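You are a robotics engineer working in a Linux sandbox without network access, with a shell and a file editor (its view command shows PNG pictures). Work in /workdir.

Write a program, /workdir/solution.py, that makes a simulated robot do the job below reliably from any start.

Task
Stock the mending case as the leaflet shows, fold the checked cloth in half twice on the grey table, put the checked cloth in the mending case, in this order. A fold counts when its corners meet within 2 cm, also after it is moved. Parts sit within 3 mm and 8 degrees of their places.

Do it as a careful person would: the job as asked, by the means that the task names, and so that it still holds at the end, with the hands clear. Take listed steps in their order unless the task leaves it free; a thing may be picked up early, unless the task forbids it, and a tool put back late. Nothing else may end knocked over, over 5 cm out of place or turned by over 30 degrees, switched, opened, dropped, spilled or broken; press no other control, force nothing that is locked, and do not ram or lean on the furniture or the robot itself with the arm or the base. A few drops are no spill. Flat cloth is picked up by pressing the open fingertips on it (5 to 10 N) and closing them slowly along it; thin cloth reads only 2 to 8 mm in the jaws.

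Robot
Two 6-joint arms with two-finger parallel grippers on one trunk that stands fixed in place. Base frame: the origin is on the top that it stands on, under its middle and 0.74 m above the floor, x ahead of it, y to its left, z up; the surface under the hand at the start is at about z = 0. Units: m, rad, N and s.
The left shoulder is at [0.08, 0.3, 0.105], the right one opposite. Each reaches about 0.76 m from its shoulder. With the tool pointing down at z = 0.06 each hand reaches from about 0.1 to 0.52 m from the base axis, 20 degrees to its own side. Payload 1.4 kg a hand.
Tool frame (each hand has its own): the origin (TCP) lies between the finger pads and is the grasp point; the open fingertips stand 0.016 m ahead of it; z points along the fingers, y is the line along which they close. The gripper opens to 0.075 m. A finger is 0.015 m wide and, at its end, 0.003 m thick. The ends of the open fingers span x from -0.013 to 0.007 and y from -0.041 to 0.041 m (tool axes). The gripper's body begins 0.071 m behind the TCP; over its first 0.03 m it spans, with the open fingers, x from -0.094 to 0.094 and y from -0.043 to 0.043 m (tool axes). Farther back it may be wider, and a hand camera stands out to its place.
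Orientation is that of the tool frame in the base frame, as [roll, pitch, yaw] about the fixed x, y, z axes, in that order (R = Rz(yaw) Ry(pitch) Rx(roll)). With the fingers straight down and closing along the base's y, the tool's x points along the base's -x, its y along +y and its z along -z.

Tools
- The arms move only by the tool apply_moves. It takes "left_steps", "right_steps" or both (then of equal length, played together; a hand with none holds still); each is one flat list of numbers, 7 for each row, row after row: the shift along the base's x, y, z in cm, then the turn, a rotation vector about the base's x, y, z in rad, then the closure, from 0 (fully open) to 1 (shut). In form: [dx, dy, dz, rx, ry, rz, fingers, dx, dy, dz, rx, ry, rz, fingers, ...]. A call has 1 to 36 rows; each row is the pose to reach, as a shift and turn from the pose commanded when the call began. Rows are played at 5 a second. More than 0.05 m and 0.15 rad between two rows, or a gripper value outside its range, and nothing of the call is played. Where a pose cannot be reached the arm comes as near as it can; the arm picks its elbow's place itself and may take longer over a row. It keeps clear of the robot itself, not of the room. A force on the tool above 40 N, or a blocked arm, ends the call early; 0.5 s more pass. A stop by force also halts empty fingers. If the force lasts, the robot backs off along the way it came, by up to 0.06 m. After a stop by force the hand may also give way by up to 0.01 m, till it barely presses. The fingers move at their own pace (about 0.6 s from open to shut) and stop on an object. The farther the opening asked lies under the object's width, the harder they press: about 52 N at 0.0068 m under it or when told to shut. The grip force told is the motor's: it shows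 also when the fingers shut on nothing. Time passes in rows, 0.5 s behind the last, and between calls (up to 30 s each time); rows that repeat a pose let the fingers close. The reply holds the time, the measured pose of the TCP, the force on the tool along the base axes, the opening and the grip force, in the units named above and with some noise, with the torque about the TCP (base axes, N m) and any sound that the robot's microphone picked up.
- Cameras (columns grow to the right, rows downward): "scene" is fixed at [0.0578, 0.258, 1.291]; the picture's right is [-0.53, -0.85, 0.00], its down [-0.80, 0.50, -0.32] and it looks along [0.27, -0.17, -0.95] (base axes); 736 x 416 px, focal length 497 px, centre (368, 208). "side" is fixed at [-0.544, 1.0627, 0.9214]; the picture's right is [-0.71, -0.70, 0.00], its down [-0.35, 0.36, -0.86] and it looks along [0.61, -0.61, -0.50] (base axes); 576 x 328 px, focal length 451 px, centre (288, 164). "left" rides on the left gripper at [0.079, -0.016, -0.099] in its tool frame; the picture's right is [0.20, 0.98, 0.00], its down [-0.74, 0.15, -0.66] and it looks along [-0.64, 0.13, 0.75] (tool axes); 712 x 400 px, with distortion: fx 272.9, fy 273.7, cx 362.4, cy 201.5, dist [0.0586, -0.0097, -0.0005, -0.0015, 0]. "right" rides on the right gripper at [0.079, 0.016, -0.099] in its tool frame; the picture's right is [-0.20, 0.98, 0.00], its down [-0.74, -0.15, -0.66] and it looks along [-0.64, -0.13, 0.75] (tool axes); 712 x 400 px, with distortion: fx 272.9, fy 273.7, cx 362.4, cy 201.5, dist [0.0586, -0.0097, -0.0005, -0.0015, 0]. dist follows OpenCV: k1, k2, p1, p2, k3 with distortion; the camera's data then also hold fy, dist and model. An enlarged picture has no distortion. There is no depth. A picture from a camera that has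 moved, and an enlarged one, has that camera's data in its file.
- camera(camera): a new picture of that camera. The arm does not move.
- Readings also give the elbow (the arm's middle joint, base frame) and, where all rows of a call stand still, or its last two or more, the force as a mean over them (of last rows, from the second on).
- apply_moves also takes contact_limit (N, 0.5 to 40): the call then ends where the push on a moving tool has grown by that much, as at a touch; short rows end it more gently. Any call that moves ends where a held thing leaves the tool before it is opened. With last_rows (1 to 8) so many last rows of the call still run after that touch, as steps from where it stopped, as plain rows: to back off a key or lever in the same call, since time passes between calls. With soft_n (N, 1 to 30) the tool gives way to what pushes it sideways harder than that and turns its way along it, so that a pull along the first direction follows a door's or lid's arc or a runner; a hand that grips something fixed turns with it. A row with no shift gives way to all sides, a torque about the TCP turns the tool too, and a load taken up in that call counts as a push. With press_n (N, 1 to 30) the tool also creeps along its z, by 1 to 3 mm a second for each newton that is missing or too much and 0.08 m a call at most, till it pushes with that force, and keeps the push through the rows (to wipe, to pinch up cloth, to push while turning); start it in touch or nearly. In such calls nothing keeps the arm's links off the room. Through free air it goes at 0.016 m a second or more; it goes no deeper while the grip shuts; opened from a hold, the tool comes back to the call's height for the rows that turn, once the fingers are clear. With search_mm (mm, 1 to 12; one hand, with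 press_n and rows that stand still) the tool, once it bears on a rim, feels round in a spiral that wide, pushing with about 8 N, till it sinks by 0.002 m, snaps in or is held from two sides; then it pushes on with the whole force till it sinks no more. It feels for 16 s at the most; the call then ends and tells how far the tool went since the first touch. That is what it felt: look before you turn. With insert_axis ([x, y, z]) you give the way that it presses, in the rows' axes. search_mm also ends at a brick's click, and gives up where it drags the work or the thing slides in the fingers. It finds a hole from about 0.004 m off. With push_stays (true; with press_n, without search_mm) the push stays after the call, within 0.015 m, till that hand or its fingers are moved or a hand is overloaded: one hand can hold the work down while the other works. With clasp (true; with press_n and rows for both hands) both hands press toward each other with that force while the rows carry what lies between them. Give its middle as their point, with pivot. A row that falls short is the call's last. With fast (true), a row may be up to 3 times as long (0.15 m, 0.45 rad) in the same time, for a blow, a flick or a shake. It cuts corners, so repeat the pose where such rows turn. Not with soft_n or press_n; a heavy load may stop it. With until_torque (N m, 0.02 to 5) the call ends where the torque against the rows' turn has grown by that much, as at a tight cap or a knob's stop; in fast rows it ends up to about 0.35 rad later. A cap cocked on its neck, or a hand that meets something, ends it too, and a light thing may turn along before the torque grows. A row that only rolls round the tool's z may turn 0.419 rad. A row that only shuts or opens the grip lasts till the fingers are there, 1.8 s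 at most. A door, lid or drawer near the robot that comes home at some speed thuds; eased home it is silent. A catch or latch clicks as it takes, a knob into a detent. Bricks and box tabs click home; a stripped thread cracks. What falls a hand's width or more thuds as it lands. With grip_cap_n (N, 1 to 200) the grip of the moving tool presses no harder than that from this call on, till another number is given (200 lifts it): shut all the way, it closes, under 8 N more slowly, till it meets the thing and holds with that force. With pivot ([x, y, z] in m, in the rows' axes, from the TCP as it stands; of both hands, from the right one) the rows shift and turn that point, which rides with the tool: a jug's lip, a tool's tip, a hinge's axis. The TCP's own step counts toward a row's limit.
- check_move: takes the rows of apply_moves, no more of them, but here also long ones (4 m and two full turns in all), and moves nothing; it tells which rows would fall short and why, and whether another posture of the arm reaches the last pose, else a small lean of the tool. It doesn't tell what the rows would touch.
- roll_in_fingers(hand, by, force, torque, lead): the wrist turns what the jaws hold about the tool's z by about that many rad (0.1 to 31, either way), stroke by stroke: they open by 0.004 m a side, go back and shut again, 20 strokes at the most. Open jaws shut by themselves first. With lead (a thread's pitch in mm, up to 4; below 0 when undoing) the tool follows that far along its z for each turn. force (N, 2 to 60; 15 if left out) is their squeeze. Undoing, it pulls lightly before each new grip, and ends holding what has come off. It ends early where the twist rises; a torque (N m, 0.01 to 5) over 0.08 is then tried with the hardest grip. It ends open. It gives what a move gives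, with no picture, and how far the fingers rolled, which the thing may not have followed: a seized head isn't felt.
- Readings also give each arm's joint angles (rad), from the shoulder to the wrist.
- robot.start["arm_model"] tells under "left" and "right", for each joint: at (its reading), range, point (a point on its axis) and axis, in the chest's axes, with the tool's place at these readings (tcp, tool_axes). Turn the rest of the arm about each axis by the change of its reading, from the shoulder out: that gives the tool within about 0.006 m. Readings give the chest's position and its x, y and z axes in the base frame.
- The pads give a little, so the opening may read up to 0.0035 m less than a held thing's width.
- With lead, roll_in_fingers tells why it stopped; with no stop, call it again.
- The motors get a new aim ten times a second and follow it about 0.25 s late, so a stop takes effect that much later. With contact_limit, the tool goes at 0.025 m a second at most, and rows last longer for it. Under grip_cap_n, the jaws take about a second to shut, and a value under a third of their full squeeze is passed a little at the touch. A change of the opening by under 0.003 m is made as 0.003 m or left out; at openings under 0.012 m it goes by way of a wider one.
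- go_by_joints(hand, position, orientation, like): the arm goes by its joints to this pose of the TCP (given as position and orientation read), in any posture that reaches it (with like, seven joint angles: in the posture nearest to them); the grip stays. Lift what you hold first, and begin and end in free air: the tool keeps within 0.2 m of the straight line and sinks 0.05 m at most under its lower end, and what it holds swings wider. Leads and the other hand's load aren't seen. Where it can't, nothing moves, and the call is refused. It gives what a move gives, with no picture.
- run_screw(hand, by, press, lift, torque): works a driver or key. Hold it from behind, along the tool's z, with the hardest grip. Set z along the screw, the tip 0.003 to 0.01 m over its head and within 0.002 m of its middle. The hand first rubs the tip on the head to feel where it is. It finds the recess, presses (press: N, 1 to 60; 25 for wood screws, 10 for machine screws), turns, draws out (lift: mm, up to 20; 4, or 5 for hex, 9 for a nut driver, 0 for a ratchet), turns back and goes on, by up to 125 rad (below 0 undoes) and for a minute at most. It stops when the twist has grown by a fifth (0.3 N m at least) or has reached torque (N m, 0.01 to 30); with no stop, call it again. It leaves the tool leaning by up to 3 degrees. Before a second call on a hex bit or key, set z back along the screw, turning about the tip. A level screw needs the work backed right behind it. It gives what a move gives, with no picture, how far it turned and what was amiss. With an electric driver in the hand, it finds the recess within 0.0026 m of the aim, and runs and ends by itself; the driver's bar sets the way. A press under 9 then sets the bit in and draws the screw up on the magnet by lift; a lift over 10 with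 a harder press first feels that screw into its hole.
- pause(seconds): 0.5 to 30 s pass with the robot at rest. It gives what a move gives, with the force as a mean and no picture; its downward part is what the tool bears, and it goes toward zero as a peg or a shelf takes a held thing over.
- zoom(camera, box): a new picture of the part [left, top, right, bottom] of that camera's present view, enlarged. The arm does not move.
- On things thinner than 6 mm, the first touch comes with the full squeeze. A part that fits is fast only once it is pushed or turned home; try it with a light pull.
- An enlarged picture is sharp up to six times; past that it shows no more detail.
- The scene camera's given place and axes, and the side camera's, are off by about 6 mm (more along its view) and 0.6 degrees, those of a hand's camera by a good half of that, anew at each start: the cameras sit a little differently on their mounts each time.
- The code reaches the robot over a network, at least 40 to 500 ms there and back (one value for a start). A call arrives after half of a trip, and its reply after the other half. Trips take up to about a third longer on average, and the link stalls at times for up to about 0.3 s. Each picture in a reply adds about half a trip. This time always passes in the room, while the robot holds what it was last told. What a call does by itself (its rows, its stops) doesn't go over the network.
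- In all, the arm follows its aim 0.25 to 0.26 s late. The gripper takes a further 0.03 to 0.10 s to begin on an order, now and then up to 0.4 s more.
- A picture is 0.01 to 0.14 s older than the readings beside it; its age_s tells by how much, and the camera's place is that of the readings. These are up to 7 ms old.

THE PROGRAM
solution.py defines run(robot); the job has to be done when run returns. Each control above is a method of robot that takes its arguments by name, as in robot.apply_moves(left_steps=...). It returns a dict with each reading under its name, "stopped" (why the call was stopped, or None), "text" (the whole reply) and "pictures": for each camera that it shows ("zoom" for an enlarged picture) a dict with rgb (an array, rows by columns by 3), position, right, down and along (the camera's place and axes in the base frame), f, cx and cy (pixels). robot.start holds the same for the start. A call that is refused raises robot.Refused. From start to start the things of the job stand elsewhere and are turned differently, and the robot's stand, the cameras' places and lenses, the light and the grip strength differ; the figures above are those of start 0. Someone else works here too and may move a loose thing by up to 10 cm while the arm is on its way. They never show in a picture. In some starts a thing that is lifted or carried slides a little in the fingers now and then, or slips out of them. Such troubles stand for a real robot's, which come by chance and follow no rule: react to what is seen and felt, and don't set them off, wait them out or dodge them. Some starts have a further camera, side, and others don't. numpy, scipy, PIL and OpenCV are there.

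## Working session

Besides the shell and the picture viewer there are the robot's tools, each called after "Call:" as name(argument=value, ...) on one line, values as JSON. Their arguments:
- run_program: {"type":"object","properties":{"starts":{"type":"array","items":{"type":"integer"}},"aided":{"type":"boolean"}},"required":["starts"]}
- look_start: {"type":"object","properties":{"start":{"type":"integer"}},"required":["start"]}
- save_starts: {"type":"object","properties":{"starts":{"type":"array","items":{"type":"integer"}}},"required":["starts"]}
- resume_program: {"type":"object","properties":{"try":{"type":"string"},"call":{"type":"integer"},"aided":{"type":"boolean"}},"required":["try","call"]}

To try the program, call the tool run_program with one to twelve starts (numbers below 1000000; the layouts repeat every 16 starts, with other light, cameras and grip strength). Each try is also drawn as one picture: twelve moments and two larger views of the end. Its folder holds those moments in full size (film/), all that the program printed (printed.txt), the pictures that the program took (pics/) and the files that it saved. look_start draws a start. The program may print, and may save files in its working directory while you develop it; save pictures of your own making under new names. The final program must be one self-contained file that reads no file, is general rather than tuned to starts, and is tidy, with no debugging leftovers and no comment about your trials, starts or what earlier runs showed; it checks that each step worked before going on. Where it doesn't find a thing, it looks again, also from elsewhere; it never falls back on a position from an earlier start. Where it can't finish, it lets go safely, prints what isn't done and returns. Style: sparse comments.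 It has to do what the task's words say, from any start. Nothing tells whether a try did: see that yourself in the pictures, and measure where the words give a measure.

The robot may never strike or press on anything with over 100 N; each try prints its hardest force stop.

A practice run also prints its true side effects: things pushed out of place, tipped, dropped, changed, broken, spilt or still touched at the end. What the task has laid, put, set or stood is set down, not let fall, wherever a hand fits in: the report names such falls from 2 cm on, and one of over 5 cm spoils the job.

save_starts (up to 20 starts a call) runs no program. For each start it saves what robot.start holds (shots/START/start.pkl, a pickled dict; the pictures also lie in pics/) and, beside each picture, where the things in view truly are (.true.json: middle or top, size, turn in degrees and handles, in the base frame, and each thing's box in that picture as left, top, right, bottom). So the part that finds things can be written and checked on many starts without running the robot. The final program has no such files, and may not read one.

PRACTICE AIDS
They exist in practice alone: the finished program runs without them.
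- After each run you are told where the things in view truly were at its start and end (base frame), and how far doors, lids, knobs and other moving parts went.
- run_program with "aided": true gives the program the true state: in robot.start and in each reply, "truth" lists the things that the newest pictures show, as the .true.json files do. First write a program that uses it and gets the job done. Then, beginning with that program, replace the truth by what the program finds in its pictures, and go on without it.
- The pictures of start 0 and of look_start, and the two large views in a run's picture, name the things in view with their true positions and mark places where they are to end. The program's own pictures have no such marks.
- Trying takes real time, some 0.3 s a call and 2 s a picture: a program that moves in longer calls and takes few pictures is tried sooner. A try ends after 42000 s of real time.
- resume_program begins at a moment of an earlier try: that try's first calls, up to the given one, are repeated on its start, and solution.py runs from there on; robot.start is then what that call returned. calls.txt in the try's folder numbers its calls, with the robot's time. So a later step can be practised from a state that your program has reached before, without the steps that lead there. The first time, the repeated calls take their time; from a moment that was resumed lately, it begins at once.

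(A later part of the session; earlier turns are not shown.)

View /workdir/v/a.png

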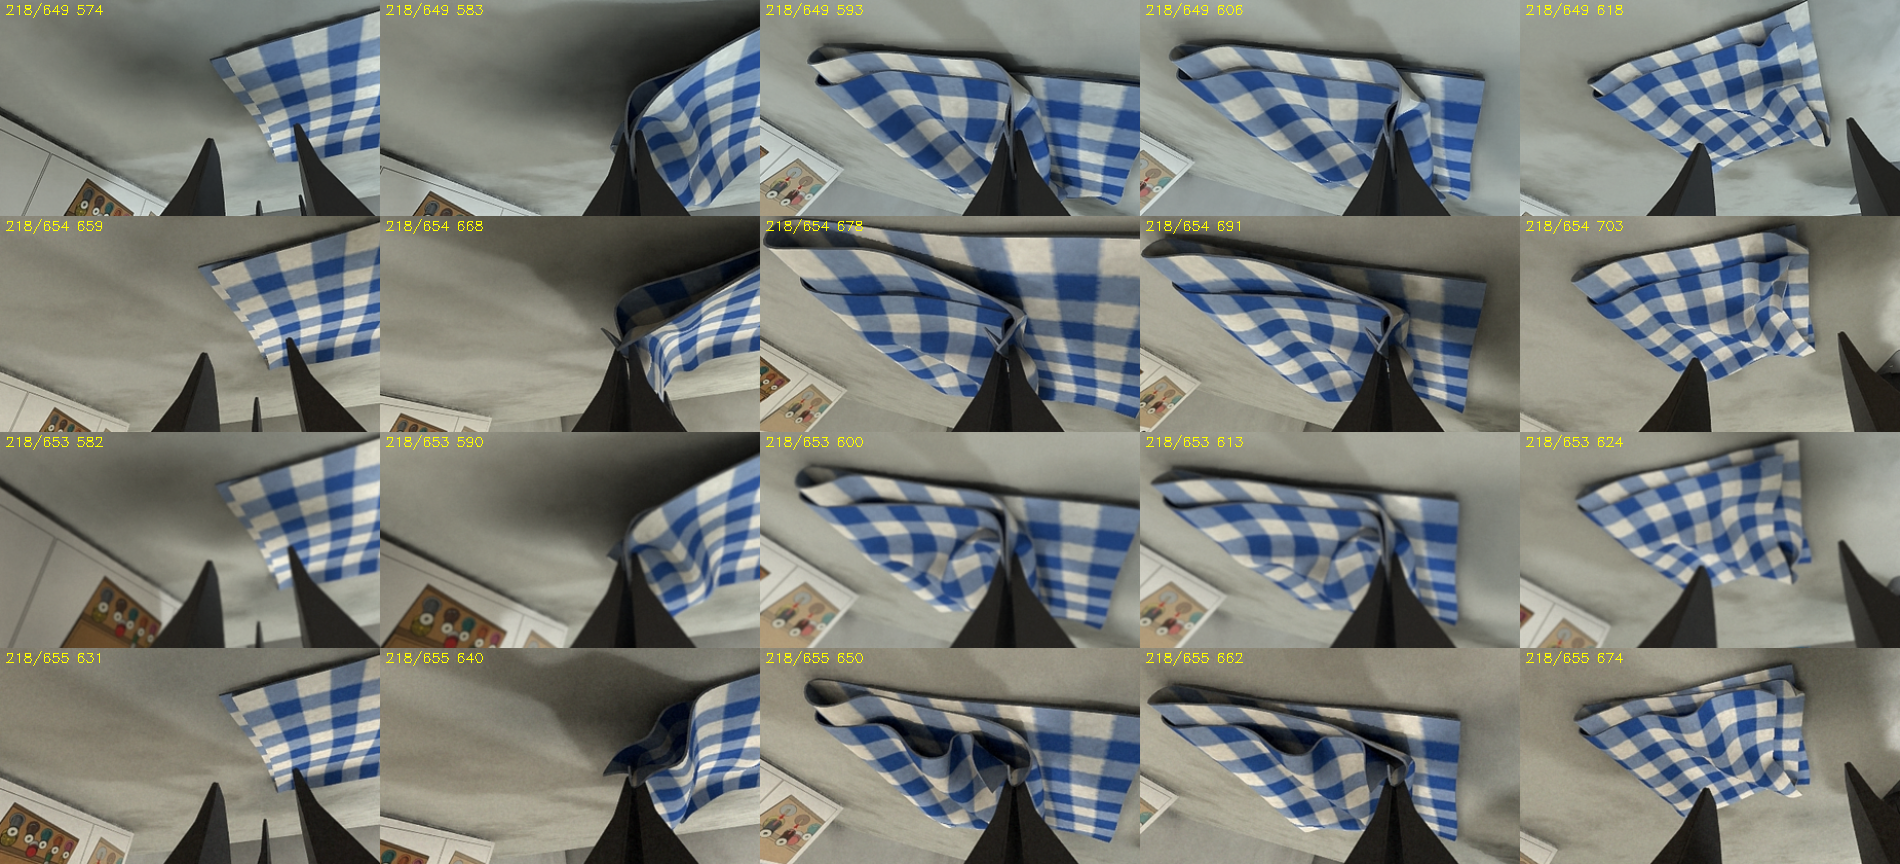

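```bash
cd /workdir; cat > e.py <<'EOF'
from ed import *
f='7_cloth.py'
sub(f,"The middle line is the nearest border of two stripes. The upper half gets a little more, as it creeps back.","The middle line is the nearest border between two stripes.")
sub(f,"(off + .0025) * self.onward","off * self.onward")
EOF
python3 e.py; python3 build.py final; python3 lint.py 126; python3 -c "import solution"; cp solution.py old/solution_219.py; diff old/solution_218.py solution.py; grep -n "open(\|pickle\|truth\|imwrite\|dev(" solution.py; grep -n "^import\|^from" solution.py; grep -n "# " solution.py | grep -v "# ---" | cut -c1-140
```

```text
2625 lines
dev? 2625 print('Not done: ' + '; '.join(faults) if faults else 'Done.')
2152c2152
<         """The middle line is the nearest border of two stripes. The upper half gets a little more, as it creeps back."""
---
>         """The middle line is the nearest border between two stripes."""
2155c2155
<         self.corners[arm] = self.corners[arm] + (off + .0025) * self.onward
---
>         self.corners[arm] = self.corners[arm] + off * self.onward
2244:    def pin_and_open(self, onward, toward, opening, arms):
2261:            self.pin_and_open(.03, -1, .042, arms)
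2327:        self.stroke_open(landing)
2334:        self.pin_and_open(onward, 1, length, self.arms)
2336:    def stroke_open(self, onward):
2:from contextlib import suppress
3:from functools import cached_property, partial
4:from itertools import chain, product
6:import cv2
7:import numpy as np
8:from scipy.optimize import least_squares
9:from scipy.spatial.transform import Rotation, Slerp
23:# A pose or a search that has no solution shows as a ValueError or an IndexError.
208:# log(R/G) and log(B/G) in neutral light, their tolerances, and brightness against the table
384:# The case's frame lies on the table under the middle peg, with x towards the tray.
391:# x, y, height of the mouth, height of the part's foot when home
613:        # No camera sees what stands out from the wall behind the right arm.
1464:    # So far all frames share the scene camera's error.
1737:        # What the hand cannot tip far enough is set down crosswise, to be taken from its other end.
2034:            # Cloth that gives way between the fingers is reported as a lost hold.
2320:        # The first pinch sweeps the loose corners inward.
2482:            # Where the case is near, the strip lies aslant, so that the right hand reaches it and lands clear of the case.
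```

Call:
run_program(starts=[660,661,662,663,664,665,666,667,668,669,670,671])

```text
start 660: the program ran to its end; ended at 1183 s after 616 calls; force stops 0; side effects: none; picture: runs/219_start660/film.png
truly, at the start (base frame, m): cotton spool middle [0.238, -0.55, 0.017], turned -22.0 degrees; cotton spool middle [0.297, -0.564, 0.017], turned -26.0 degrees; cotton spool middle [0.179, -0.671, 0.017], turned -90.0 degrees; cotton spool middle [0.074, -0.525, 0.017], turned -172.0 degrees; cotton spool middle [0.421, -0.557, 0.017], turned 168.0 degrees; pin pot middle [0.36, -0.617, 0.013], turned -133.0 degrees; thimble middle [0.366, -0.712, 0.011], turned -142.0 degrees; needle tube middle [0.007, -0.447, 0.031], turned -57.0 degrees; tape measure middle [0.113, -0.59, 0.008], turned 7.0 degrees; checked cloth middle [0.284, -0.082, 0.001], its own corners [[0.092, 0.068, 0.002], [0.136, -0.263, 0.001], [0.466, -0.226, 0.001], [0.423, 0.105, 0.001]], 100% lying open; grey table top [0.298, -0.17, 0.0], turned -90.0 degrees; mending case top [0.391, -0.392, 0.005], turned -90.0 degrees; mending case middle [0.348, -0.392, 0.017], turned -90.0 degrees; mending kit leaflet middle [0.611, -0.083, 0.143], turned -89.0 degrees
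truly, at the end (base frame, m): cotton spool middle [0.211, -0.302, 0.028], turned 106.0 degrees; cotton spool middle [0.211, -0.347, 0.028], turned 87.0 degrees; cotton spool middle [0.212, -0.392, 0.028], turned -65.0 degrees; cotton spool middle [0.211, -0.437, 0.028], turned -90.0 degrees; cotton spool middle [0.211, -0.482, 0.028], turned -175.0 degrees; pin pot middle [0.251, -0.407, 0.018], turned -92.0 degrees; thimble middle [0.253, -0.302, 0.022], turned -109.0 degrees; needle tube middle [0.253, -0.35, 0.036], turned 56.0 degrees; tape measure middle [0.252, -0.476, 0.013], turned -71.0 degrees; checked cloth middle [0.413, -0.399, 0.01], its own corners [[0.328, -0.317, 0.007], [0.335, -0.327, 0.006], [0.336, -0.325, 0.007], [0.345, -0.311, 0.007]], 26% lying open; grey table top [0.298, -0.17, 0.0], turned -90.0 degrees; mending case top [0.391, -0.392, 0.005], turned -90.0 degrees; mending case middle [0.348, -0.392, 0.017], turned -90.0 degrees
Done.

start 661: the program ran to its end; ended at 1126 s after 711 calls; force stops 0; side effects: none; picture: runs/219_start661/film.png
truly, at the start (base frame, m): cotton spool middle [0.391, -0.34, 0.017], turned 119.0 degrees; cotton spool middle [0.42, -0.41, 0.017], turned 96.0 degrees; cotton spool middle [0.271, -0.38, 0.017], turned 52.0 degrees; cotton spool middle [0.318, -0.478, 0.017], turned -21.0 degrees; cotton spool middle [0.153, -0.262, 0.017], turned 86.0 degrees; pin pot middle [0.335, -0.321, 0.013], turned 126.0 degrees; thimble middle [0.583, -0.333, 0.011], turned 71.0 degrees; needle tube middle [0.445, -0.316, 0.031], turned 153.0 degrees; tape measure middle [0.223, -0.44, 0.008], turned 131.0 degrees; checked cloth middle [0.365, 0.21, 0.001], its own corners [[0.146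, 0.317, 0.002], [0.257, 0.003, 0.001], [0.572, 0.107, 0.001], [0.461, 0.422, 0.001]], 100% lying open; grey table top [0.348, 0.08, 0.0], turned -90.0 degrees; mending case top [0.441, -0.142, 0.005], turned -90.0 degrees; mending case middle [0.398, -0.142, 0.017], turned -90.0 degrees; mending kit leaflet middle [0.662, 0.301, 0.143], turned -94.0 degrees
truly, at the end (base frame, m): cotton spool middle [0.261, -0.051, 0.028], turned -157.0 degrees; cotton spool middle [0.261, -0.097, 0.028], turned -179.0 degrees; cotton spool middle [0.261, -0.141, 0.028], turned 64.0 degrees; cotton spool middle [0.261, -0.186, 0.028], turned -43.0 degrees; cotton spool middle [0.261, -0.232, 0.028], turned 121.0 degrees; pin pot middle [0.302, -0.158, 0.018], turned 132.0 degrees; thimble middle [0.303, -0.052, 0.022], turned 117.0 degrees; needle tube middle [0.303, -0.099, 0.036], turned -165.0 degrees; tape measure middle [0.302, -0.226, 0.013], turned 174.0 degrees; checked cloth middle [0.456, -0.158, 0.01], its own corners [[0.371, -0.089, 0.014], [0.372, -0.08, 0.007], [0.376, -0.079, 0.008], [0.38, -0.086, 0.014]], 26% lying open; grey table top [0.348, 0.08, 0.0], turned -90.0 degrees; mending case top [0.441, -0.142, 0.005], turned -90.0 degrees; mending case middle [0.398, -0.142, 0.017], turned -90.0 degrees
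Done.

start 662: the program ran to its end; ended at 1046 s after 666 calls; force stops 0; side effects: none; picture: runs/219_start662/film.png
truly, at the start (base frame, m): cotton spool middle [0.381, -0.362, 0.017], turned -148.0 degrees; cotton spool middle [0.199, -0.219, 0.017], turned 176.0 degrees; cotton spool middle [0.358, -0.48, 0.017], turned -150.0 degrees; cotton spool middle [0.137, -0.377, 0.017], turned 28.0 degrees; cotton spool middle [0.444, -0.449, 0.017], turned 179.0 degrees; pin pot middle [0.237, -0.303, 0.013], turned 19.0 degrees; thimble middle [0.129, -0.243, 0.011], turned -41.0 degrees; needle tube middle [0.496, -0.3, 0.031], turned -67.0 degrees; tape measure middle [0.555, -0.318, 0.008], turned -37.0 degrees; checked cloth middle [0.4, 0.235, 0.001], its own corners [[0.222, 0.401, 0.002], [0.237, 0.067, 0.001], [0.569, 0.076, 0.001], [0.554, 0.409, 0.001]], 100% lying open; grey table top [0.348, 0.08, 0.0], turned -90.0 degrees; mending case top [0.441, -0.142, 0.005], turned -90.0 degrees; mending case middle [0.398, -0.142, 0.017], turned -90.0 degrees; mending kit leaflet middle [0.666, 0.253, 0.143], turned -89.0 degrees
truly, at the end (base frame, m): cotton spool middle [0.261, -0.051, 0.028], turned -57.0 degrees; cotton spool middle [0.261, -0.097, 0.028], turned -114.0 degrees; cotton spool middle [0.261, -0.142, 0.028], turned -162.0 degrees; cotton spool middle [0.261, -0.186, 0.028], turned 41.0 degrees; cotton spool middle [0.26, -0.232, 0.028], turned -140.0 degrees; pin pot middle [0.302, -0.157, 0.018], turned 48.0 degrees; thimble middle [0.303, -0.051, 0.022], turned 100.0 degrees; needle tube middle [0.303, -0.1, 0.036], turned -29.0 degrees; tape measure middle [0.301, -0.226, 0.013], turned -35.0 degrees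; checked cloth middle [0.437, -0.147, 0.01], its own corners [[0.352, -0.078, 0.012], [0.357, -0.066, 0.006], [0.358, -0.065, 0.008], [0.359, -0.073, 0.01]], 27% lying open; grey table top [0.348, 0.08, 0.0], turned -90.0 degrees; mending case top [0.441, -0.142, 0.005], turned -90.0 degrees; mending kit leaflet middle [0.666, 0.253, 0.143], turned -89.0 degrees
Done.

start 663: the program ran to its end; ended at 1070 s after 649 calls; force stops 0; side effects: none; picture: runs/219_start663/film.png
truly, at the start (base frame, m): cotton spool middle [0.441, -0.6, 0.017], turned -95.0 degrees; cotton spool middle [0.147, -0.521, 0.017], turned 120.0 degrees; cotton spool middle [0.236, -0.677, 0.017], turned 146.0 degrees; cotton spool middle [0.244, -0.601, 0.017], turned -98.0 degrees; cotton spool middle [0.414, -0.747, 0.017], turned 89.0 degrees; pin pot middle [0.501, -0.676, 0.013], turned -132.0 degrees; thimble middle [0.056, -0.623, 0.011], turned -115.0 degrees; needle tube middle [0.384, -0.668, 0.031], turned -120.0 degrees; tape measure middle [0.061, -0.472, 0.008], turned 27.0 degrees; checked cloth middle [0.305, -0.073, 0.001], its own corners [[0.126, 0.091, 0.002], [0.143, -0.242, 0.001], [0.476, -0.231, 0.001], [0.458, 0.102, 0.001]], 100% lying open; grey table top [0.298, -0.17, 0.0], turned -90.0 degrees; mending case top [0.391, -0.392, 0.005], turned -90.0 degrees; mending case middle [0.348, -0.392, 0.017], turned -90.0 degrees; mending kit leaflet middle [0.61, -0.077, 0.143], turned -88.0 degrees
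truly, at the end (base frame, m): cotton spool middle [0.212, -0.302, 0.028], turned -130.0 degrees; cotton spool middle [0.211, -0.347, 0.028], turned 106.0 degrees; cotton spool middle [0.211, -0.392, 0.028], turned 145.0 degrees; cotton spool middle [0.212, -0.437, 0.028], turned -128.0 degrees; cotton spool middle [0.211, -0.482, 0.028], turned 160.0 degrees; pin pot middle [0.253, -0.408, 0.018], turned -74.0 degrees; thimble middle [0.254, -0.302, 0.022], turned -64.0 degrees; needle tube middle [0.254, -0.35, 0.036], turned -101.0 degrees; tape measure middle [0.253, -0.477, 0.013], turned -17.0 degrees; checked cloth middle [0.411, -0.405, 0.009], its own corners [[0.336, -0.329, 0.014], [0.337, -0.323, 0.006], [0.338, -0.314, 0.008], [0.348, -0.316, 0.018]], 28% lying open; grey table top [0.298, -0.17, 0.0], turned -90.0 degrees; mending case top [0.391, -0.392, 0.005], turned -90.0 degrees
Done.

start 664: the program ran to its end; ended at 1017 s after 683 calls; force stops 0; side effects: none; picture: runs/219_start664/film.png
truly, at the start (base frame, m): cotton spool middle [0.224, -0.436, 0.017], turned 161.0 degrees; cotton spool middle [0.141, -0.548, 0.017], turned 29.0 degrees; cotton spool middle [0.245, -0.538, 0.017], turned 99.0 degrees; cotton spool middle [0.599, -0.375, 0.017], turned 159.0 degrees; cotton spool middle [0.349, -0.529, 0.017], turned -36.0 degrees; pin pot middle [0.399, -0.422, 0.013], turned 82.0 degrees; thimble middle [0.494, -0.403, 0.011], turned -43.0 degrees; needle tube middle [0.197, -0.478, 0.031], turned 24.0 degrees; tape measure middle [0.031, -0.447, 0.008], turned 172.0 degrees; checked cloth middle [0.335, 0.129, 0.001], its own corners [[0.145, 0.28, 0.002], [0.186, -0.051, 0.001], [0.516, -0.016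, 0.001], [0.475, 0.315, 0.001]], 100% lying open; grey table top [0.298, -0.02, 0.0], turned -90.0 degrees; mending case top [0.391, -0.242, 0.005], turned -90.0 degrees; mending kit leaflet middle [0.611, 0.156, 0.143], turned -86.0 degrees; mending case middle [0.348, -0.242, 0.017], turned -90.0 degrees
truly, at the end (base frame, m): cotton spool middle [0.211, -0.152, 0.028], turned -81.0 degrees; cotton spool middle [0.211, -0.197, 0.028], turned 111.0 degrees; cotton spool middle [0.211, -0.242, 0.028], turned 147.0 degrees; cotton spool middle [0.211, -0.288, 0.028], turned -107.0 degrees; cotton spool middle [0.212, -0.332, 0.028], turned 35.0 degrees; pin pot middle [0.252, -0.258, 0.018], turned 105.0 degrees; thimble middle [0.252, -0.152, 0.022], turned 4.0 degrees; needle tube middle [0.253, -0.2, 0.036], turned 110.0 degrees; tape measure middle [0.251, -0.326, 0.013], turned -68.0 degrees; checked cloth middle [0.393, -0.237, 0.011], its own corners [[0.31, -0.168, 0.014], [0.315, -0.162, 0.006], [0.316, -0.157, 0.008], [0.331, -0.153, 0.017]], 26% lying open; grey table top [0.298, -0.02, 0.0], turned -90.0 degrees; mending case top [0.391, -0.242, 0.005], turned -90.0 degrees; mending kit leaflet middle [0.611, 0.156, 0.143], turned -86.0 degrees; mending case middle [0.348, -0.242, 0.017], turned -90.0 degrees
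Done.

start 665: the program ran to its end; ended at 909 s after 633 calls; force stops 0; side effects: none; picture: runs/219_start665/film.png
truly, at the start (base frame, m): cotton spool middle [0.367, -0.557, 0.017], turned -92.0 degrees; cotton spool middle [0.422, -0.606, 0.017], turned 103.0 degrees; cotton spool middle [0.454, -0.67, 0.017], turned 170.0 degrees; cotton spool middle [0.14, -0.508, 0.017], turned 2.0 degrees; cotton spool middle [0.188, -0.489, 0.017], turned 12.0 degrees; pin pot middle [0.661, -0.443, 0.013], turned 84.0 degrees; thimble middle [0.395, -0.515, 0.011], turned 91.0 degrees; needle tube middle [0.45, -0.559, 0.031], turned -173.0 degrees; tape measure middle [0.298, -0.525, 0.008], turned -175.0 degrees; checked cloth middle [0.336, 0.042, 0.001], its own corners [[0.105, 0.118, 0.002], [0.256, -0.179, 0.001], [0.555, -0.034, 0.001], [0.404, 0.264, 0.001]], 100% lying open; grey table top [0.348, -0.12, 0.0], turned -90.0 degrees; mending case top [0.441, -0.342, 0.005], turned -90.0 degrees; mending kit leaflet middle [0.66, 0.069, 0.143], turned -92.0 degrees; mending case middle [0.398, -0.342, 0.017], turned -90.0 degrees
truly, at the end (base frame, m): cotton spool middle [0.261, -0.252, 0.028], turned -54.0 degrees; cotton spool middle [0.261, -0.297, 0.028], turned 64.0 degrees; cotton spool middle [0.261, -0.342, 0.028], turned 173.0 degrees; cotton spool middle [0.261, -0.387, 0.028], turned 63.0 degrees; cotton spool middle [0.261, -0.432, 0.028], turned 25.0 degrees; pin pot middle [0.301, -0.357, 0.018], turned 77.0 degrees; thimble middle [0.303, -0.251, 0.022], turned 61.0 degrees; needle tube middle [0.303, -0.3, 0.036], turned -140.0 degrees; tape measure middle [0.302, -0.425, 0.013], turned -145.0 degrees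; checked cloth middle [0.442, -0.336, 0.01], its own corners [[0.354, -0.26, 0.01], [0.376, -0.25, 0.006], [0.377, -0.25, 0.008], [0.373, -0.246, 0.011]], 27% lying open; grey table top [0.348, -0.12, 0.0], turned -90.0 degrees; mending case top [0.441, -0.342, 0.005], turned -90.0 degrees; mending kit leaflet middle [0.66, 0.069, 0.143], turned -92.0 degrees; mending case middle [0.398, -0.342, 0.017], turned -90.0 degrees
Done.

start 666: the program ran to its end; ended at 915 s after 646 calls; force stops 0; side effects: none; picture: runs/219_start666/film.png
truly, at the start (base frame, m): cotton spool middle [0.123, -0.439, 0.017], turned -124.0 degrees; cotton spool middle [0.41, -0.429, 0.017], turned -116.0 degrees; cotton spool middle [0.235, -0.405, 0.017], turned 1.0 degrees; cotton spool middle [0.623, -0.323, 0.017], turned -165.0 degrees; cotton spool middle [0.309, -0.442, 0.017], turned -82.0 degrees; pin pot middle [0.337, -0.519, 0.013], turned -90.0 degrees; thimble middle [0.503, -0.441, 0.011], turned 87.0 degrees; needle tube middle [0.338, -0.589, 0.031], turned 54.0 degrees; tape measure middle [0.554, -0.508, 0.008], turned -115.0 degrees; checked cloth middle [0.332, 0.099, 0.001], its own corners [[0.164, 0.275, 0.002], [0.159, -0.059, 0.001], [0.492, -0.07, 0.001], [0.496, 0.264, 0.001]], 100% lying open; grey table top [0.348, -0.02, 0.0], turned -90.0 degrees; mending case top [0.441, -0.242, 0.005], turned -90.0 degrees; mending kit leaflet middle [0.666, 0.09, 0.143], turned -88.0 degrees; mending case middle [0.398, -0.242, 0.017], turned -90.0 degrees
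truly, at the end (base frame, m): cotton spool middle [0.261, -0.152, 0.028], turned 51.0 degrees; cotton spool middle [0.261, -0.197, 0.028], turned -25.0 degrees; cotton spool middle [0.262, -0.242, 0.028], turned 25.0 degrees; cotton spool middle [0.261, -0.287, 0.028], turned -94.0 degrees; cotton spool middle [0.261, -0.332, 0.028], turned -60.0 degrees; pin pot middle [0.302, -0.257, 0.018], turned -65.0 degrees; thimble middle [0.303, -0.151, 0.022], turned 153.0 degrees; needle tube middle [0.303, -0.2, 0.036], turned 44.0 degrees; tape measure middle [0.303, -0.326, 0.013], turned -98.0 degrees; checked cloth middle [0.448, -0.262, 0.01], its own corners [[0.364, -0.2, 0.013], [0.357, -0.197, 0.006], [0.357, -0.189, 0.008], [0.363, -0.194, 0.016]], 27% lying open; grey table top [0.348, -0.02, 0.0], turned -90.0 degrees; mending case top [0.441, -0.242, 0.005], turned -90.0 degrees
Done.

start 667: the program ran to its end; ended at 1057 s after 663 calls; force stops 0; side effects: none; picture: runs/219_start667/film.png
truly, at the start (base frame, m): cotton spool middle [0.531, -0.618, 0.017], turned 7.0 degrees; cotton spool middle [0.054, -0.442, 0.017], turned -139.0 degrees; cotton spool middle [0.25, -0.578, 0.017], turned -179.0 degrees; cotton spool middle [0.106, -0.578, 0.017], turned 72.0 degrees; cotton spool middle [0.043, -0.569, 0.017], turned -162.0 degrees; pin pot middle [0.345, -0.66, 0.013], turned -10.0 degrees; thimble middle [0.105, -0.484, 0.011], turned 62.0 degrees; needle tube middle [0.322, -0.599, 0.031], turned 141.0 degrees; tape measure middle [0.41, -0.603, 0.008], turned 149.0 degrees; checked cloth middle [0.322, -0.073, 0.001], its own corners [[0.147, 0.096, 0.002], [0.156, -0.238, 0.001], [0.489, -0.235, 0.001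], [0.479, 0.099, 0.001]], 100% lying open; grey table top [0.298, -0.17, 0.0], turned -90.0 degrees; mending case top [0.391, -0.392, 0.005], turned -90.0 degrees; mending case middle [0.348, -0.392, 0.017], turned -90.0 degrees; mending kit leaflet middle [0.611, -0.036, 0.143], turned -88.0 degrees
truly, at the end (base frame, m): cotton spool middle [0.211, -0.302, 0.028], turned -30.0 degrees; cotton spool middle [0.211, -0.347, 0.028], turned 53.0 degrees; cotton spool middle [0.211, -0.392, 0.028], turned -172.0 degrees; cotton spool middle [0.211, -0.437, 0.028], turned 65.0 degrees; cotton spool middle [0.212, -0.482, 0.028], turned -85.0 degrees; pin pot middle [0.252, -0.408, 0.018], turned 18.0 degrees; thimble middle [0.254, -0.302, 0.022], turned 141.0 degrees; needle tube middle [0.253, -0.35, 0.036], turned 176.0 degrees; tape measure middle [0.252, -0.476, 0.013], turned -27.0 degrees; checked cloth middle [0.396, -0.391, 0.01], its own corners [[0.322, -0.31, 0.016], [0.317, -0.309, 0.006], [0.318, -0.306, 0.008], [0.331, -0.308, 0.013]], 26% lying open; grey table top [0.298, -0.17, 0.0], turned -90.0 degrees; mending case top [0.391, -0.392, 0.005], turned -90.0 degrees; mending kit leaflet middle [0.611, -0.036, 0.143], turned -88.0 degrees
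Done.

start 668: the program ran to its end; ended at 1110 s after 684 calls; force stops 0; side effects: none; picture: runs/219_start668/film.png
truly, at the start (base frame, m): cotton spool middle [0.262, -0.296, 0.017], turned -46.0 degrees; cotton spool middle [0.373, -0.397, 0.017], turned -142.0 degrees; cotton spool middle [0.131, -0.433, 0.017], turned -128.0 degrees; cotton spool middle [0.579, -0.356, 0.017], turned -25.0 degrees; cotton spool middle [0.436, -0.303, 0.017], turned 135.0 degrees; pin pot middle [0.485, -0.388, 0.013], turned 57.0 degrees; thimble middle [0.306, -0.489, 0.011], turned -143.0 degrees; needle tube middle [0.636, -0.378, 0.031], turned 104.0 degrees; tape measure middle [0.141, -0.214, 0.008], turned 153.0 degrees; checked cloth middle [0.353, 0.18, 0.001], its own corners [[0.157, 0.325, 0.002], [0.21, -0.005, 0.001], [0.539, 0.041, 0.001], [0.487, 0.37, 0.001]], 100% lying open; grey table top [0.348, 0.08, 0.0], turned -90.0 degrees; mending case top [0.441, -0.142, 0.005], turned -90.0 degrees; mending case middle [0.398, -0.142, 0.017], turned -90.0 degrees; mending kit leaflet middle [0.664, 0.196, 0.143], turned -93.0 degrees
truly, at the end (base frame, m): cotton spool middle [0.261, -0.051, 0.028], turned 31.0 degrees; cotton spool middle [0.261, -0.097, 0.028], turned -58.0 degrees; cotton spool middle [0.261, -0.142, 0.028], turned -125.0 degrees; cotton spool middle [0.261, -0.187, 0.028], turned -19.0 degrees; cotton spool middle [0.261, -0.232, 0.028], turned 153.0 degrees; pin pot middle [0.302, -0.157, 0.018], turned 69.0 degrees; thimble middle [0.303, -0.051, 0.022], turned -8.0 degrees; needle tube middle [0.303, -0.1, 0.036], turned 146.0 degrees; tape measure middle [0.302, -0.227, 0.013], turned 151.0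 degrees; checked cloth middle [0.463, -0.148, 0.01], its own corners [[0.384, -0.073, 0.016], [0.38, -0.073, 0.006], [0.381, -0.069, 0.008], [0.391, -0.071, 0.014]], 25% lying open; grey table top [0.348, 0.08, 0.0], turned -90.0 degrees; mending case top [0.441, -0.142, 0.005], turned -90.0 degrees; mending case middle [0.398, -0.142, 0.017], turned -90.0 degrees; mending kit leaflet middle [0.664, 0.196, 0.143], turned -93.0 degrees
Done.

start 669: the program ran to its end; ended at 905 s after 629 calls; force stops 0; side effects: none; picture: runs/219_start669/film.png
truly, at the start (base frame, m): cotton spool middle [0.056, -0.473, 0.017], turned -27.0 degrees; cotton spool middle [0.288, -0.62, 0.017], turned 107.0 degrees; cotton spool middle [0.468, -0.498, 0.017], turned 150.0 degrees; cotton spool middle [0.14, -0.47, 0.017], turned 128.0 degrees; cotton spool middle [0.198, -0.545, 0.017], turned -156.0 degrees; pin pot middle [0.396, -0.567, 0.013], turned 113.0 degrees; thimble middle [0.585, -0.343, 0.011], turned 150.0 degrees; needle tube middle [0.487, -0.581, 0.031], turned -117.0 degrees; tape measure middle [0.256, -0.475, 0.008], turned 70.0 degrees; checked cloth middle [0.334, 0.066, 0.001], its own corners [[0.168, 0.244, 0.002], [0.159, -0.089, 0.001], [0.491, -0.105, 0.001], [0.5, 0.229, 0.001]], 100% lying open; grey table top [0.298, -0.07, 0.0], turned -90.0 degrees; mending case top [0.391, -0.292, 0.005], turned -90.0 degrees; mending kit leaflet middle [0.613, 0.055, 0.143], turned -87.0 degrees; mending case middle [0.348, -0.292, 0.017], turned -90.0 degrees
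truly, at the end (base frame, m): cotton spool middle [0.212, -0.202, 0.028], turned 87.0 degrees; cotton spool middle [0.212, -0.247, 0.028], turned 144.0 degrees; cotton spool middle [0.211, -0.292, 0.028], turned -165.0 degrees; cotton spool middle [0.211, -0.338, 0.028], turned 113.0 degrees; cotton spool middle [0.211, -0.381, 0.028], turned -85.0 degrees; pin pot middle [0.253, -0.308, 0.018], turned 146.0 degrees; thimble middle [0.254, -0.202, 0.022], turned 170.0 degrees; needle tube middle [0.254, -0.25, 0.036], turned -86.0 degrees; tape measure middle [0.252, -0.375, 0.013], turned 100.0 degrees; checked cloth middle [0.415, -0.305, 0.011], its own corners [[0.335, -0.222, 0.013], [0.347, -0.218, 0.006], [0.348, -0.218, 0.008], [0.352, -0.215, 0.009]], 26% lying open; grey table top [0.298, -0.07, 0.0], turned -90.0 degrees; mending case top [0.391, -0.292, 0.005], turned -90.0 degrees
Done.

start 670: the program ran to its end; ended at 1067 s after 668 calls; force stops 0; side effects: none; picture: runs/219_start670/film.png
truly, at the start (base frame, m): cotton spool middle [0.465, -0.314, 0.017], turned 29.0 degrees; cotton spool middle [0.592, -0.308, 0.017], turned -33.0 degrees; cotton spool middle [0.27, -0.454, 0.017], turned 60.0 degrees; cotton spool middle [0.146, -0.342, 0.017], turned 137.0 degrees; cotton spool middle [0.273, -0.372, 0.017], turned 65.0 degrees; pin pot middle [0.342, -0.43, 0.013], turned 57.0 degrees; thimble middle [0.162, -0.124, 0.011], turned 9.0 degrees; tape measure middle [0.331, -0.327, 0.008], turned -177.0 degrees; checked cloth middle [0.369, 0.211, 0.001], its own corners [[0.194, 0.38, 0.002], [0.203, 0.046, 0.001], [0.536, 0.049, 0.001], [0.526, 0.383, 0.001]], 100% lying open; grey table top [0.348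, 0.08, 0.0], turned -90.0 degrees; mending case top [0.441, -0.142, 0.005], turned -90.0 degrees; mending case middle [0.398, -0.142, 0.017], turned -90.0 degrees; mending kit leaflet middle [0.674, 0.284, 0.143], turned -91.0 degrees
truly, at the end (base frame, m): cotton spool middle [0.261, -0.052, 0.028], turned 104.0 degrees; cotton spool middle [0.261, -0.097, 0.028], turned 35.0 degrees; cotton spool middle [0.261, -0.143, 0.028], turned 81.0 degrees; cotton spool middle [0.261, -0.187, 0.028], turned -146.0 degrees; cotton spool middle [0.261, -0.232, 0.028], turned 102.0 degrees; pin pot middle [0.303, -0.157, 0.018], turned 80.0 degrees; thimble middle [0.303, -0.051, 0.022], turned -45.0 degrees; needle tube middle [0.303, -0.1, 0.036], turned 35.0 degrees; tape measure middle [0.301, -0.226, 0.013], turned -161.0 degrees; checked cloth middle [0.441, -0.146, 0.01], its own corners [[0.356, -0.072, 0.012], [0.361, -0.066, 0.006], [0.364, -0.067, 0.008], [0.373, -0.066, 0.017]], 26% lying open; grey table top [0.348, 0.08, 0.0], turned -90.0 degrees; mending case top [0.441, -0.142, 0.005], turned -90.0 degrees; mending case middle [0.398, -0.142, 0.017], turned -90.0 degrees
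Done.

start 671: the program ran to its end; ended at 1258 s after 719 calls; force stops 0; side effects: none; picture: runs/219_start671/film.png
truly, at the start (base frame, m): cotton spool middle [0.34, -0.462, 0.017], turned 42.0 degrees; cotton spool middle [0.438, -0.356, 0.017], turned 110.0 degrees; cotton spool middle [0.577, -0.315, 0.017], turned -36.0 degrees; cotton spool middle [0.215, -0.371, 0.017], turned 172.0 degrees; cotton spool middle [0.581, -0.475, 0.017], turned 101.0 degrees; pin pot middle [0.191, -0.281, 0.013], turned -2.0 degrees; thimble middle [0.186, -0.18, 0.011], turned -105.0 degrees; needle tube middle [0.269, -0.467, 0.031], turned -115.0 degrees; tape measure middle [0.149, -0.461, 0.008], turned -81.0 degrees; checked cloth middle [0.335, 0.195, 0.001], its own corners [[0.136, 0.335, 0.002], [0.197, 0.007, 0.001], [0.525, 0.061, 0.001], [0.464, 0.389, 0.001]], 100% lying open; grey table top [0.348, 0.08, 0.0], turned -90.0 degrees; mending case top [0.441, -0.142, 0.005], turned -90.0 degrees; mending case middle [0.398, -0.142, 0.017], turned -90.0 degrees; mending kit leaflet middle [0.659, 0.2, 0.143], turned -88.0 degrees
truly, at the end (base frame, m): cotton spool middle [0.261, -0.051, 0.028], turned 137.0 degrees; cotton spool middle [0.261, -0.096, 0.028], turned -171.0 degrees; cotton spool middle [0.261, -0.141, 0.028], turned -20.0 degrees; cotton spool middle [0.261, -0.187, 0.028], turned -138.0 degrees; cotton spool middle [0.261, -0.232, 0.028], turned 117.0 degrees; pin pot middle [0.301, -0.158, 0.018], turned 25.0 degrees; thimble middle [0.303, -0.053, 0.022], turned -148.0 degrees; needle tube middle [0.303, -0.1, 0.036], turned -69.0 degrees; tape measure middle [0.302, -0.226, 0.013], turned -89.0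 degrees; checked cloth middle [0.456, -0.154, 0.009], its own corners [[0.382, -0.073, 0.016], [0.384, -0.066, 0.007], [0.389, -0.063, 0.008], [0.39, -0.07, 0.015]], 26% lying open; grey table top [0.348, 0.08, 0.0], turned -90.0 degrees; mending case top [0.441, -0.142, 0.005], turned -90.0 degrees; mending case middle [0.398, -0.142, 0.017], turned -90.0 degrees; mending kit leaflet middle [0.659, 0.2, 0.143], turned -88.0 degrees
Done.
```

```bash
cd /workdir; grep -q '^219/' finals.txt || cat >> finals.txt <<'EOF'
219/660 328 -317 7 335 -327 6 336 -325 7 345 -311 7
219/661 371 -89 14 372 -80 7 376 -79 8 380 -86 14
219/662 352 -78 12 357 -66 6 358 -65 8 359 -73 10
219/663 336 -329 14 337 -323 6 338 -314 8 348 -316 18
219/664 310 -168 14 315 -162 6 316 -157 8 331 -153 17
219/665 354 -260 10 376 -250 6 377 -250 8 373 -246 11
219/666 364 -200 13 357 -197 6 357 -189 8 363 -194 16
219/667 322 -310 16 317 -309 6 318 -306 8 331 -308 13
219/668 384 -73 16 380 -73 6 381 -69 8 391 -71 14
219/669 335 -222 13 347 -218 6 348 -218 8 352 -215 9
219/670 356 -72 12 361 -66 6 364 -67 8 373 -66 17
219/671 382 -73 16 384 -66 7 389 -63 8 390 -70 15
EOF
python3 score.py 219; python3 - <<'EOF'
import numpy as np,collections
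G=collections.defaultdict(list)
for l in open('/workdir/finals.txt'):
    if l[:3] in('217','218','219'):
        A=np.array(l.split()[1:],float).reshape(4,3); k=int(l.split()[0][4:])%16
        y={**dict.fromkeys((0,5,6,12,14,15),142),1:292,13:292,8:242,10:242,9:342}.get(k,392); G[y].append('L%d:%.0f/%.0f'%(k,A[0,0]-A[1,0],A[3,0]-A[1,0]))
for y in sorted(G): print(y,*G[y])
EOF
```

```text
219/660 3D 18.9 flat 18.9 | 01 12 32 17 03 18 12 2 02 11 13 19 | c0-c1 [-7. 10.  1.] c3-c2 [ 9. 14.  0.] c2-c1 [1. 2. 1.] OK
219/661 3D 12.7 flat 11.2 | 01 11 32 10 03 9 12 4 02 13 13 12 | c0-c1 [-1. -9.  7.] c3-c2 [ 4. -7.  6.] c2-c1 [4. 1. 1.] OK
219/662 3D 14.9 flat 14.3 | 01 14 32 8 03 9 12 2 02 15 13 8 | c0-c1 [ -5. -12.   6.] c3-c2 [ 1. -8.  2.] c2-c1 [1. 1. 2.] OK
219/663 3D 18.1 flat 17.7 | 01 10 32 14 03 18 12 9 02 16 13 18 | c0-c1 [-1. -6.  8.] c3-c2 [10. -2. 10.] c2-c1 [1. 9. 2.] OK
219/664 3D 26.0 flat 25.8 | 01 11 32 18 03 26 12 5 02 14 13 21 | c0-c1 [-5. -6.  8.] c3-c2 [15.  4.  9.] c2-c1 [1. 5. 2.] FAIL
219/665 3D 25.2 flat 25.1 | 01 24 32 6 03 24 12 2 02 25 13 7 | c0-c1 [-22. -10.   4.] c3-c2 [-4.  4.  3.] c2-c1 [1. 0. 2.] FAIL
219/666 3D 14.0 flat 13.0 | 01 10 32 11 03 7 12 8 02 14 13 12 | c0-c1 [ 7. -3.  7.] c3-c2 [ 6. -5.  8.] c2-c1 [0. 8. 2.] OK
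219/667 3D 15.7 flat 14.0 | 01 11 32 14 03 10 12 4 02 10 13 16 | c0-c1 [ 5. -1. 10.] c3-c2 [13. -2.  5.] c2-c1 [1. 3. 2.] OK
219/668 3D 13.7 flat 11.2 | 01 11 32 12 03 8 12 5 02 9 13 14 | c0-c1 [ 4.  0. 10.] c3-c2 [10. -2.  6.] c2-c1 [1. 4. 2.] OK
219/669 3D 18.8 flat 18.4 | 01 14 32 5 03 19 12 2 02 14 13 7 | c0-c1 [-12.  -4.   7.] c3-c2 [4. 3. 1.] c2-c1 [1. 0. 2.] OK
219/670 3D 18.7 flat 18.0 | 01 10 32 13 03 19 12 4 02 10 13 16 | c0-c1 [-5. -6.  6.] c3-c2 [9. 1. 9.] c2-c1 [ 3. -1.  2.] OK
219/671 3D 14.6 flat 12.2 | 01 12 32 10 03 9 12 6 02 15 13 11 | c0-c1 [-2. -7.  9.] c3-c2 [ 1. -7.  7.] c2-c1 [5. 3. 1.] OK
142 L12:3/20 L14:1/4 L15:-7/5 L0:-2/6 L5:-6/11 L6:6/12 L12:-8/1 L14:-3/4 L15:1/16 L0:-2/9 L5:-1/8 L6:-5/2 L12:4/11 L14:-5/12 L15:-2/6
242 L8:-9/8 L10:-4/8 L8:-5/16 L10:7/6
292 L13:-10/7 L1:-16/8 L13:-14/8 L1:-3/9 L13:-12/5
342 L9:-13/-1 L9:-22/-3
392 L2:0/14 L3:2/15 L4:1/13 L11:-9/4 L2:-1/7 L3:-1/11 L4:-7/10 L7:-1/11 L11:5/14
```

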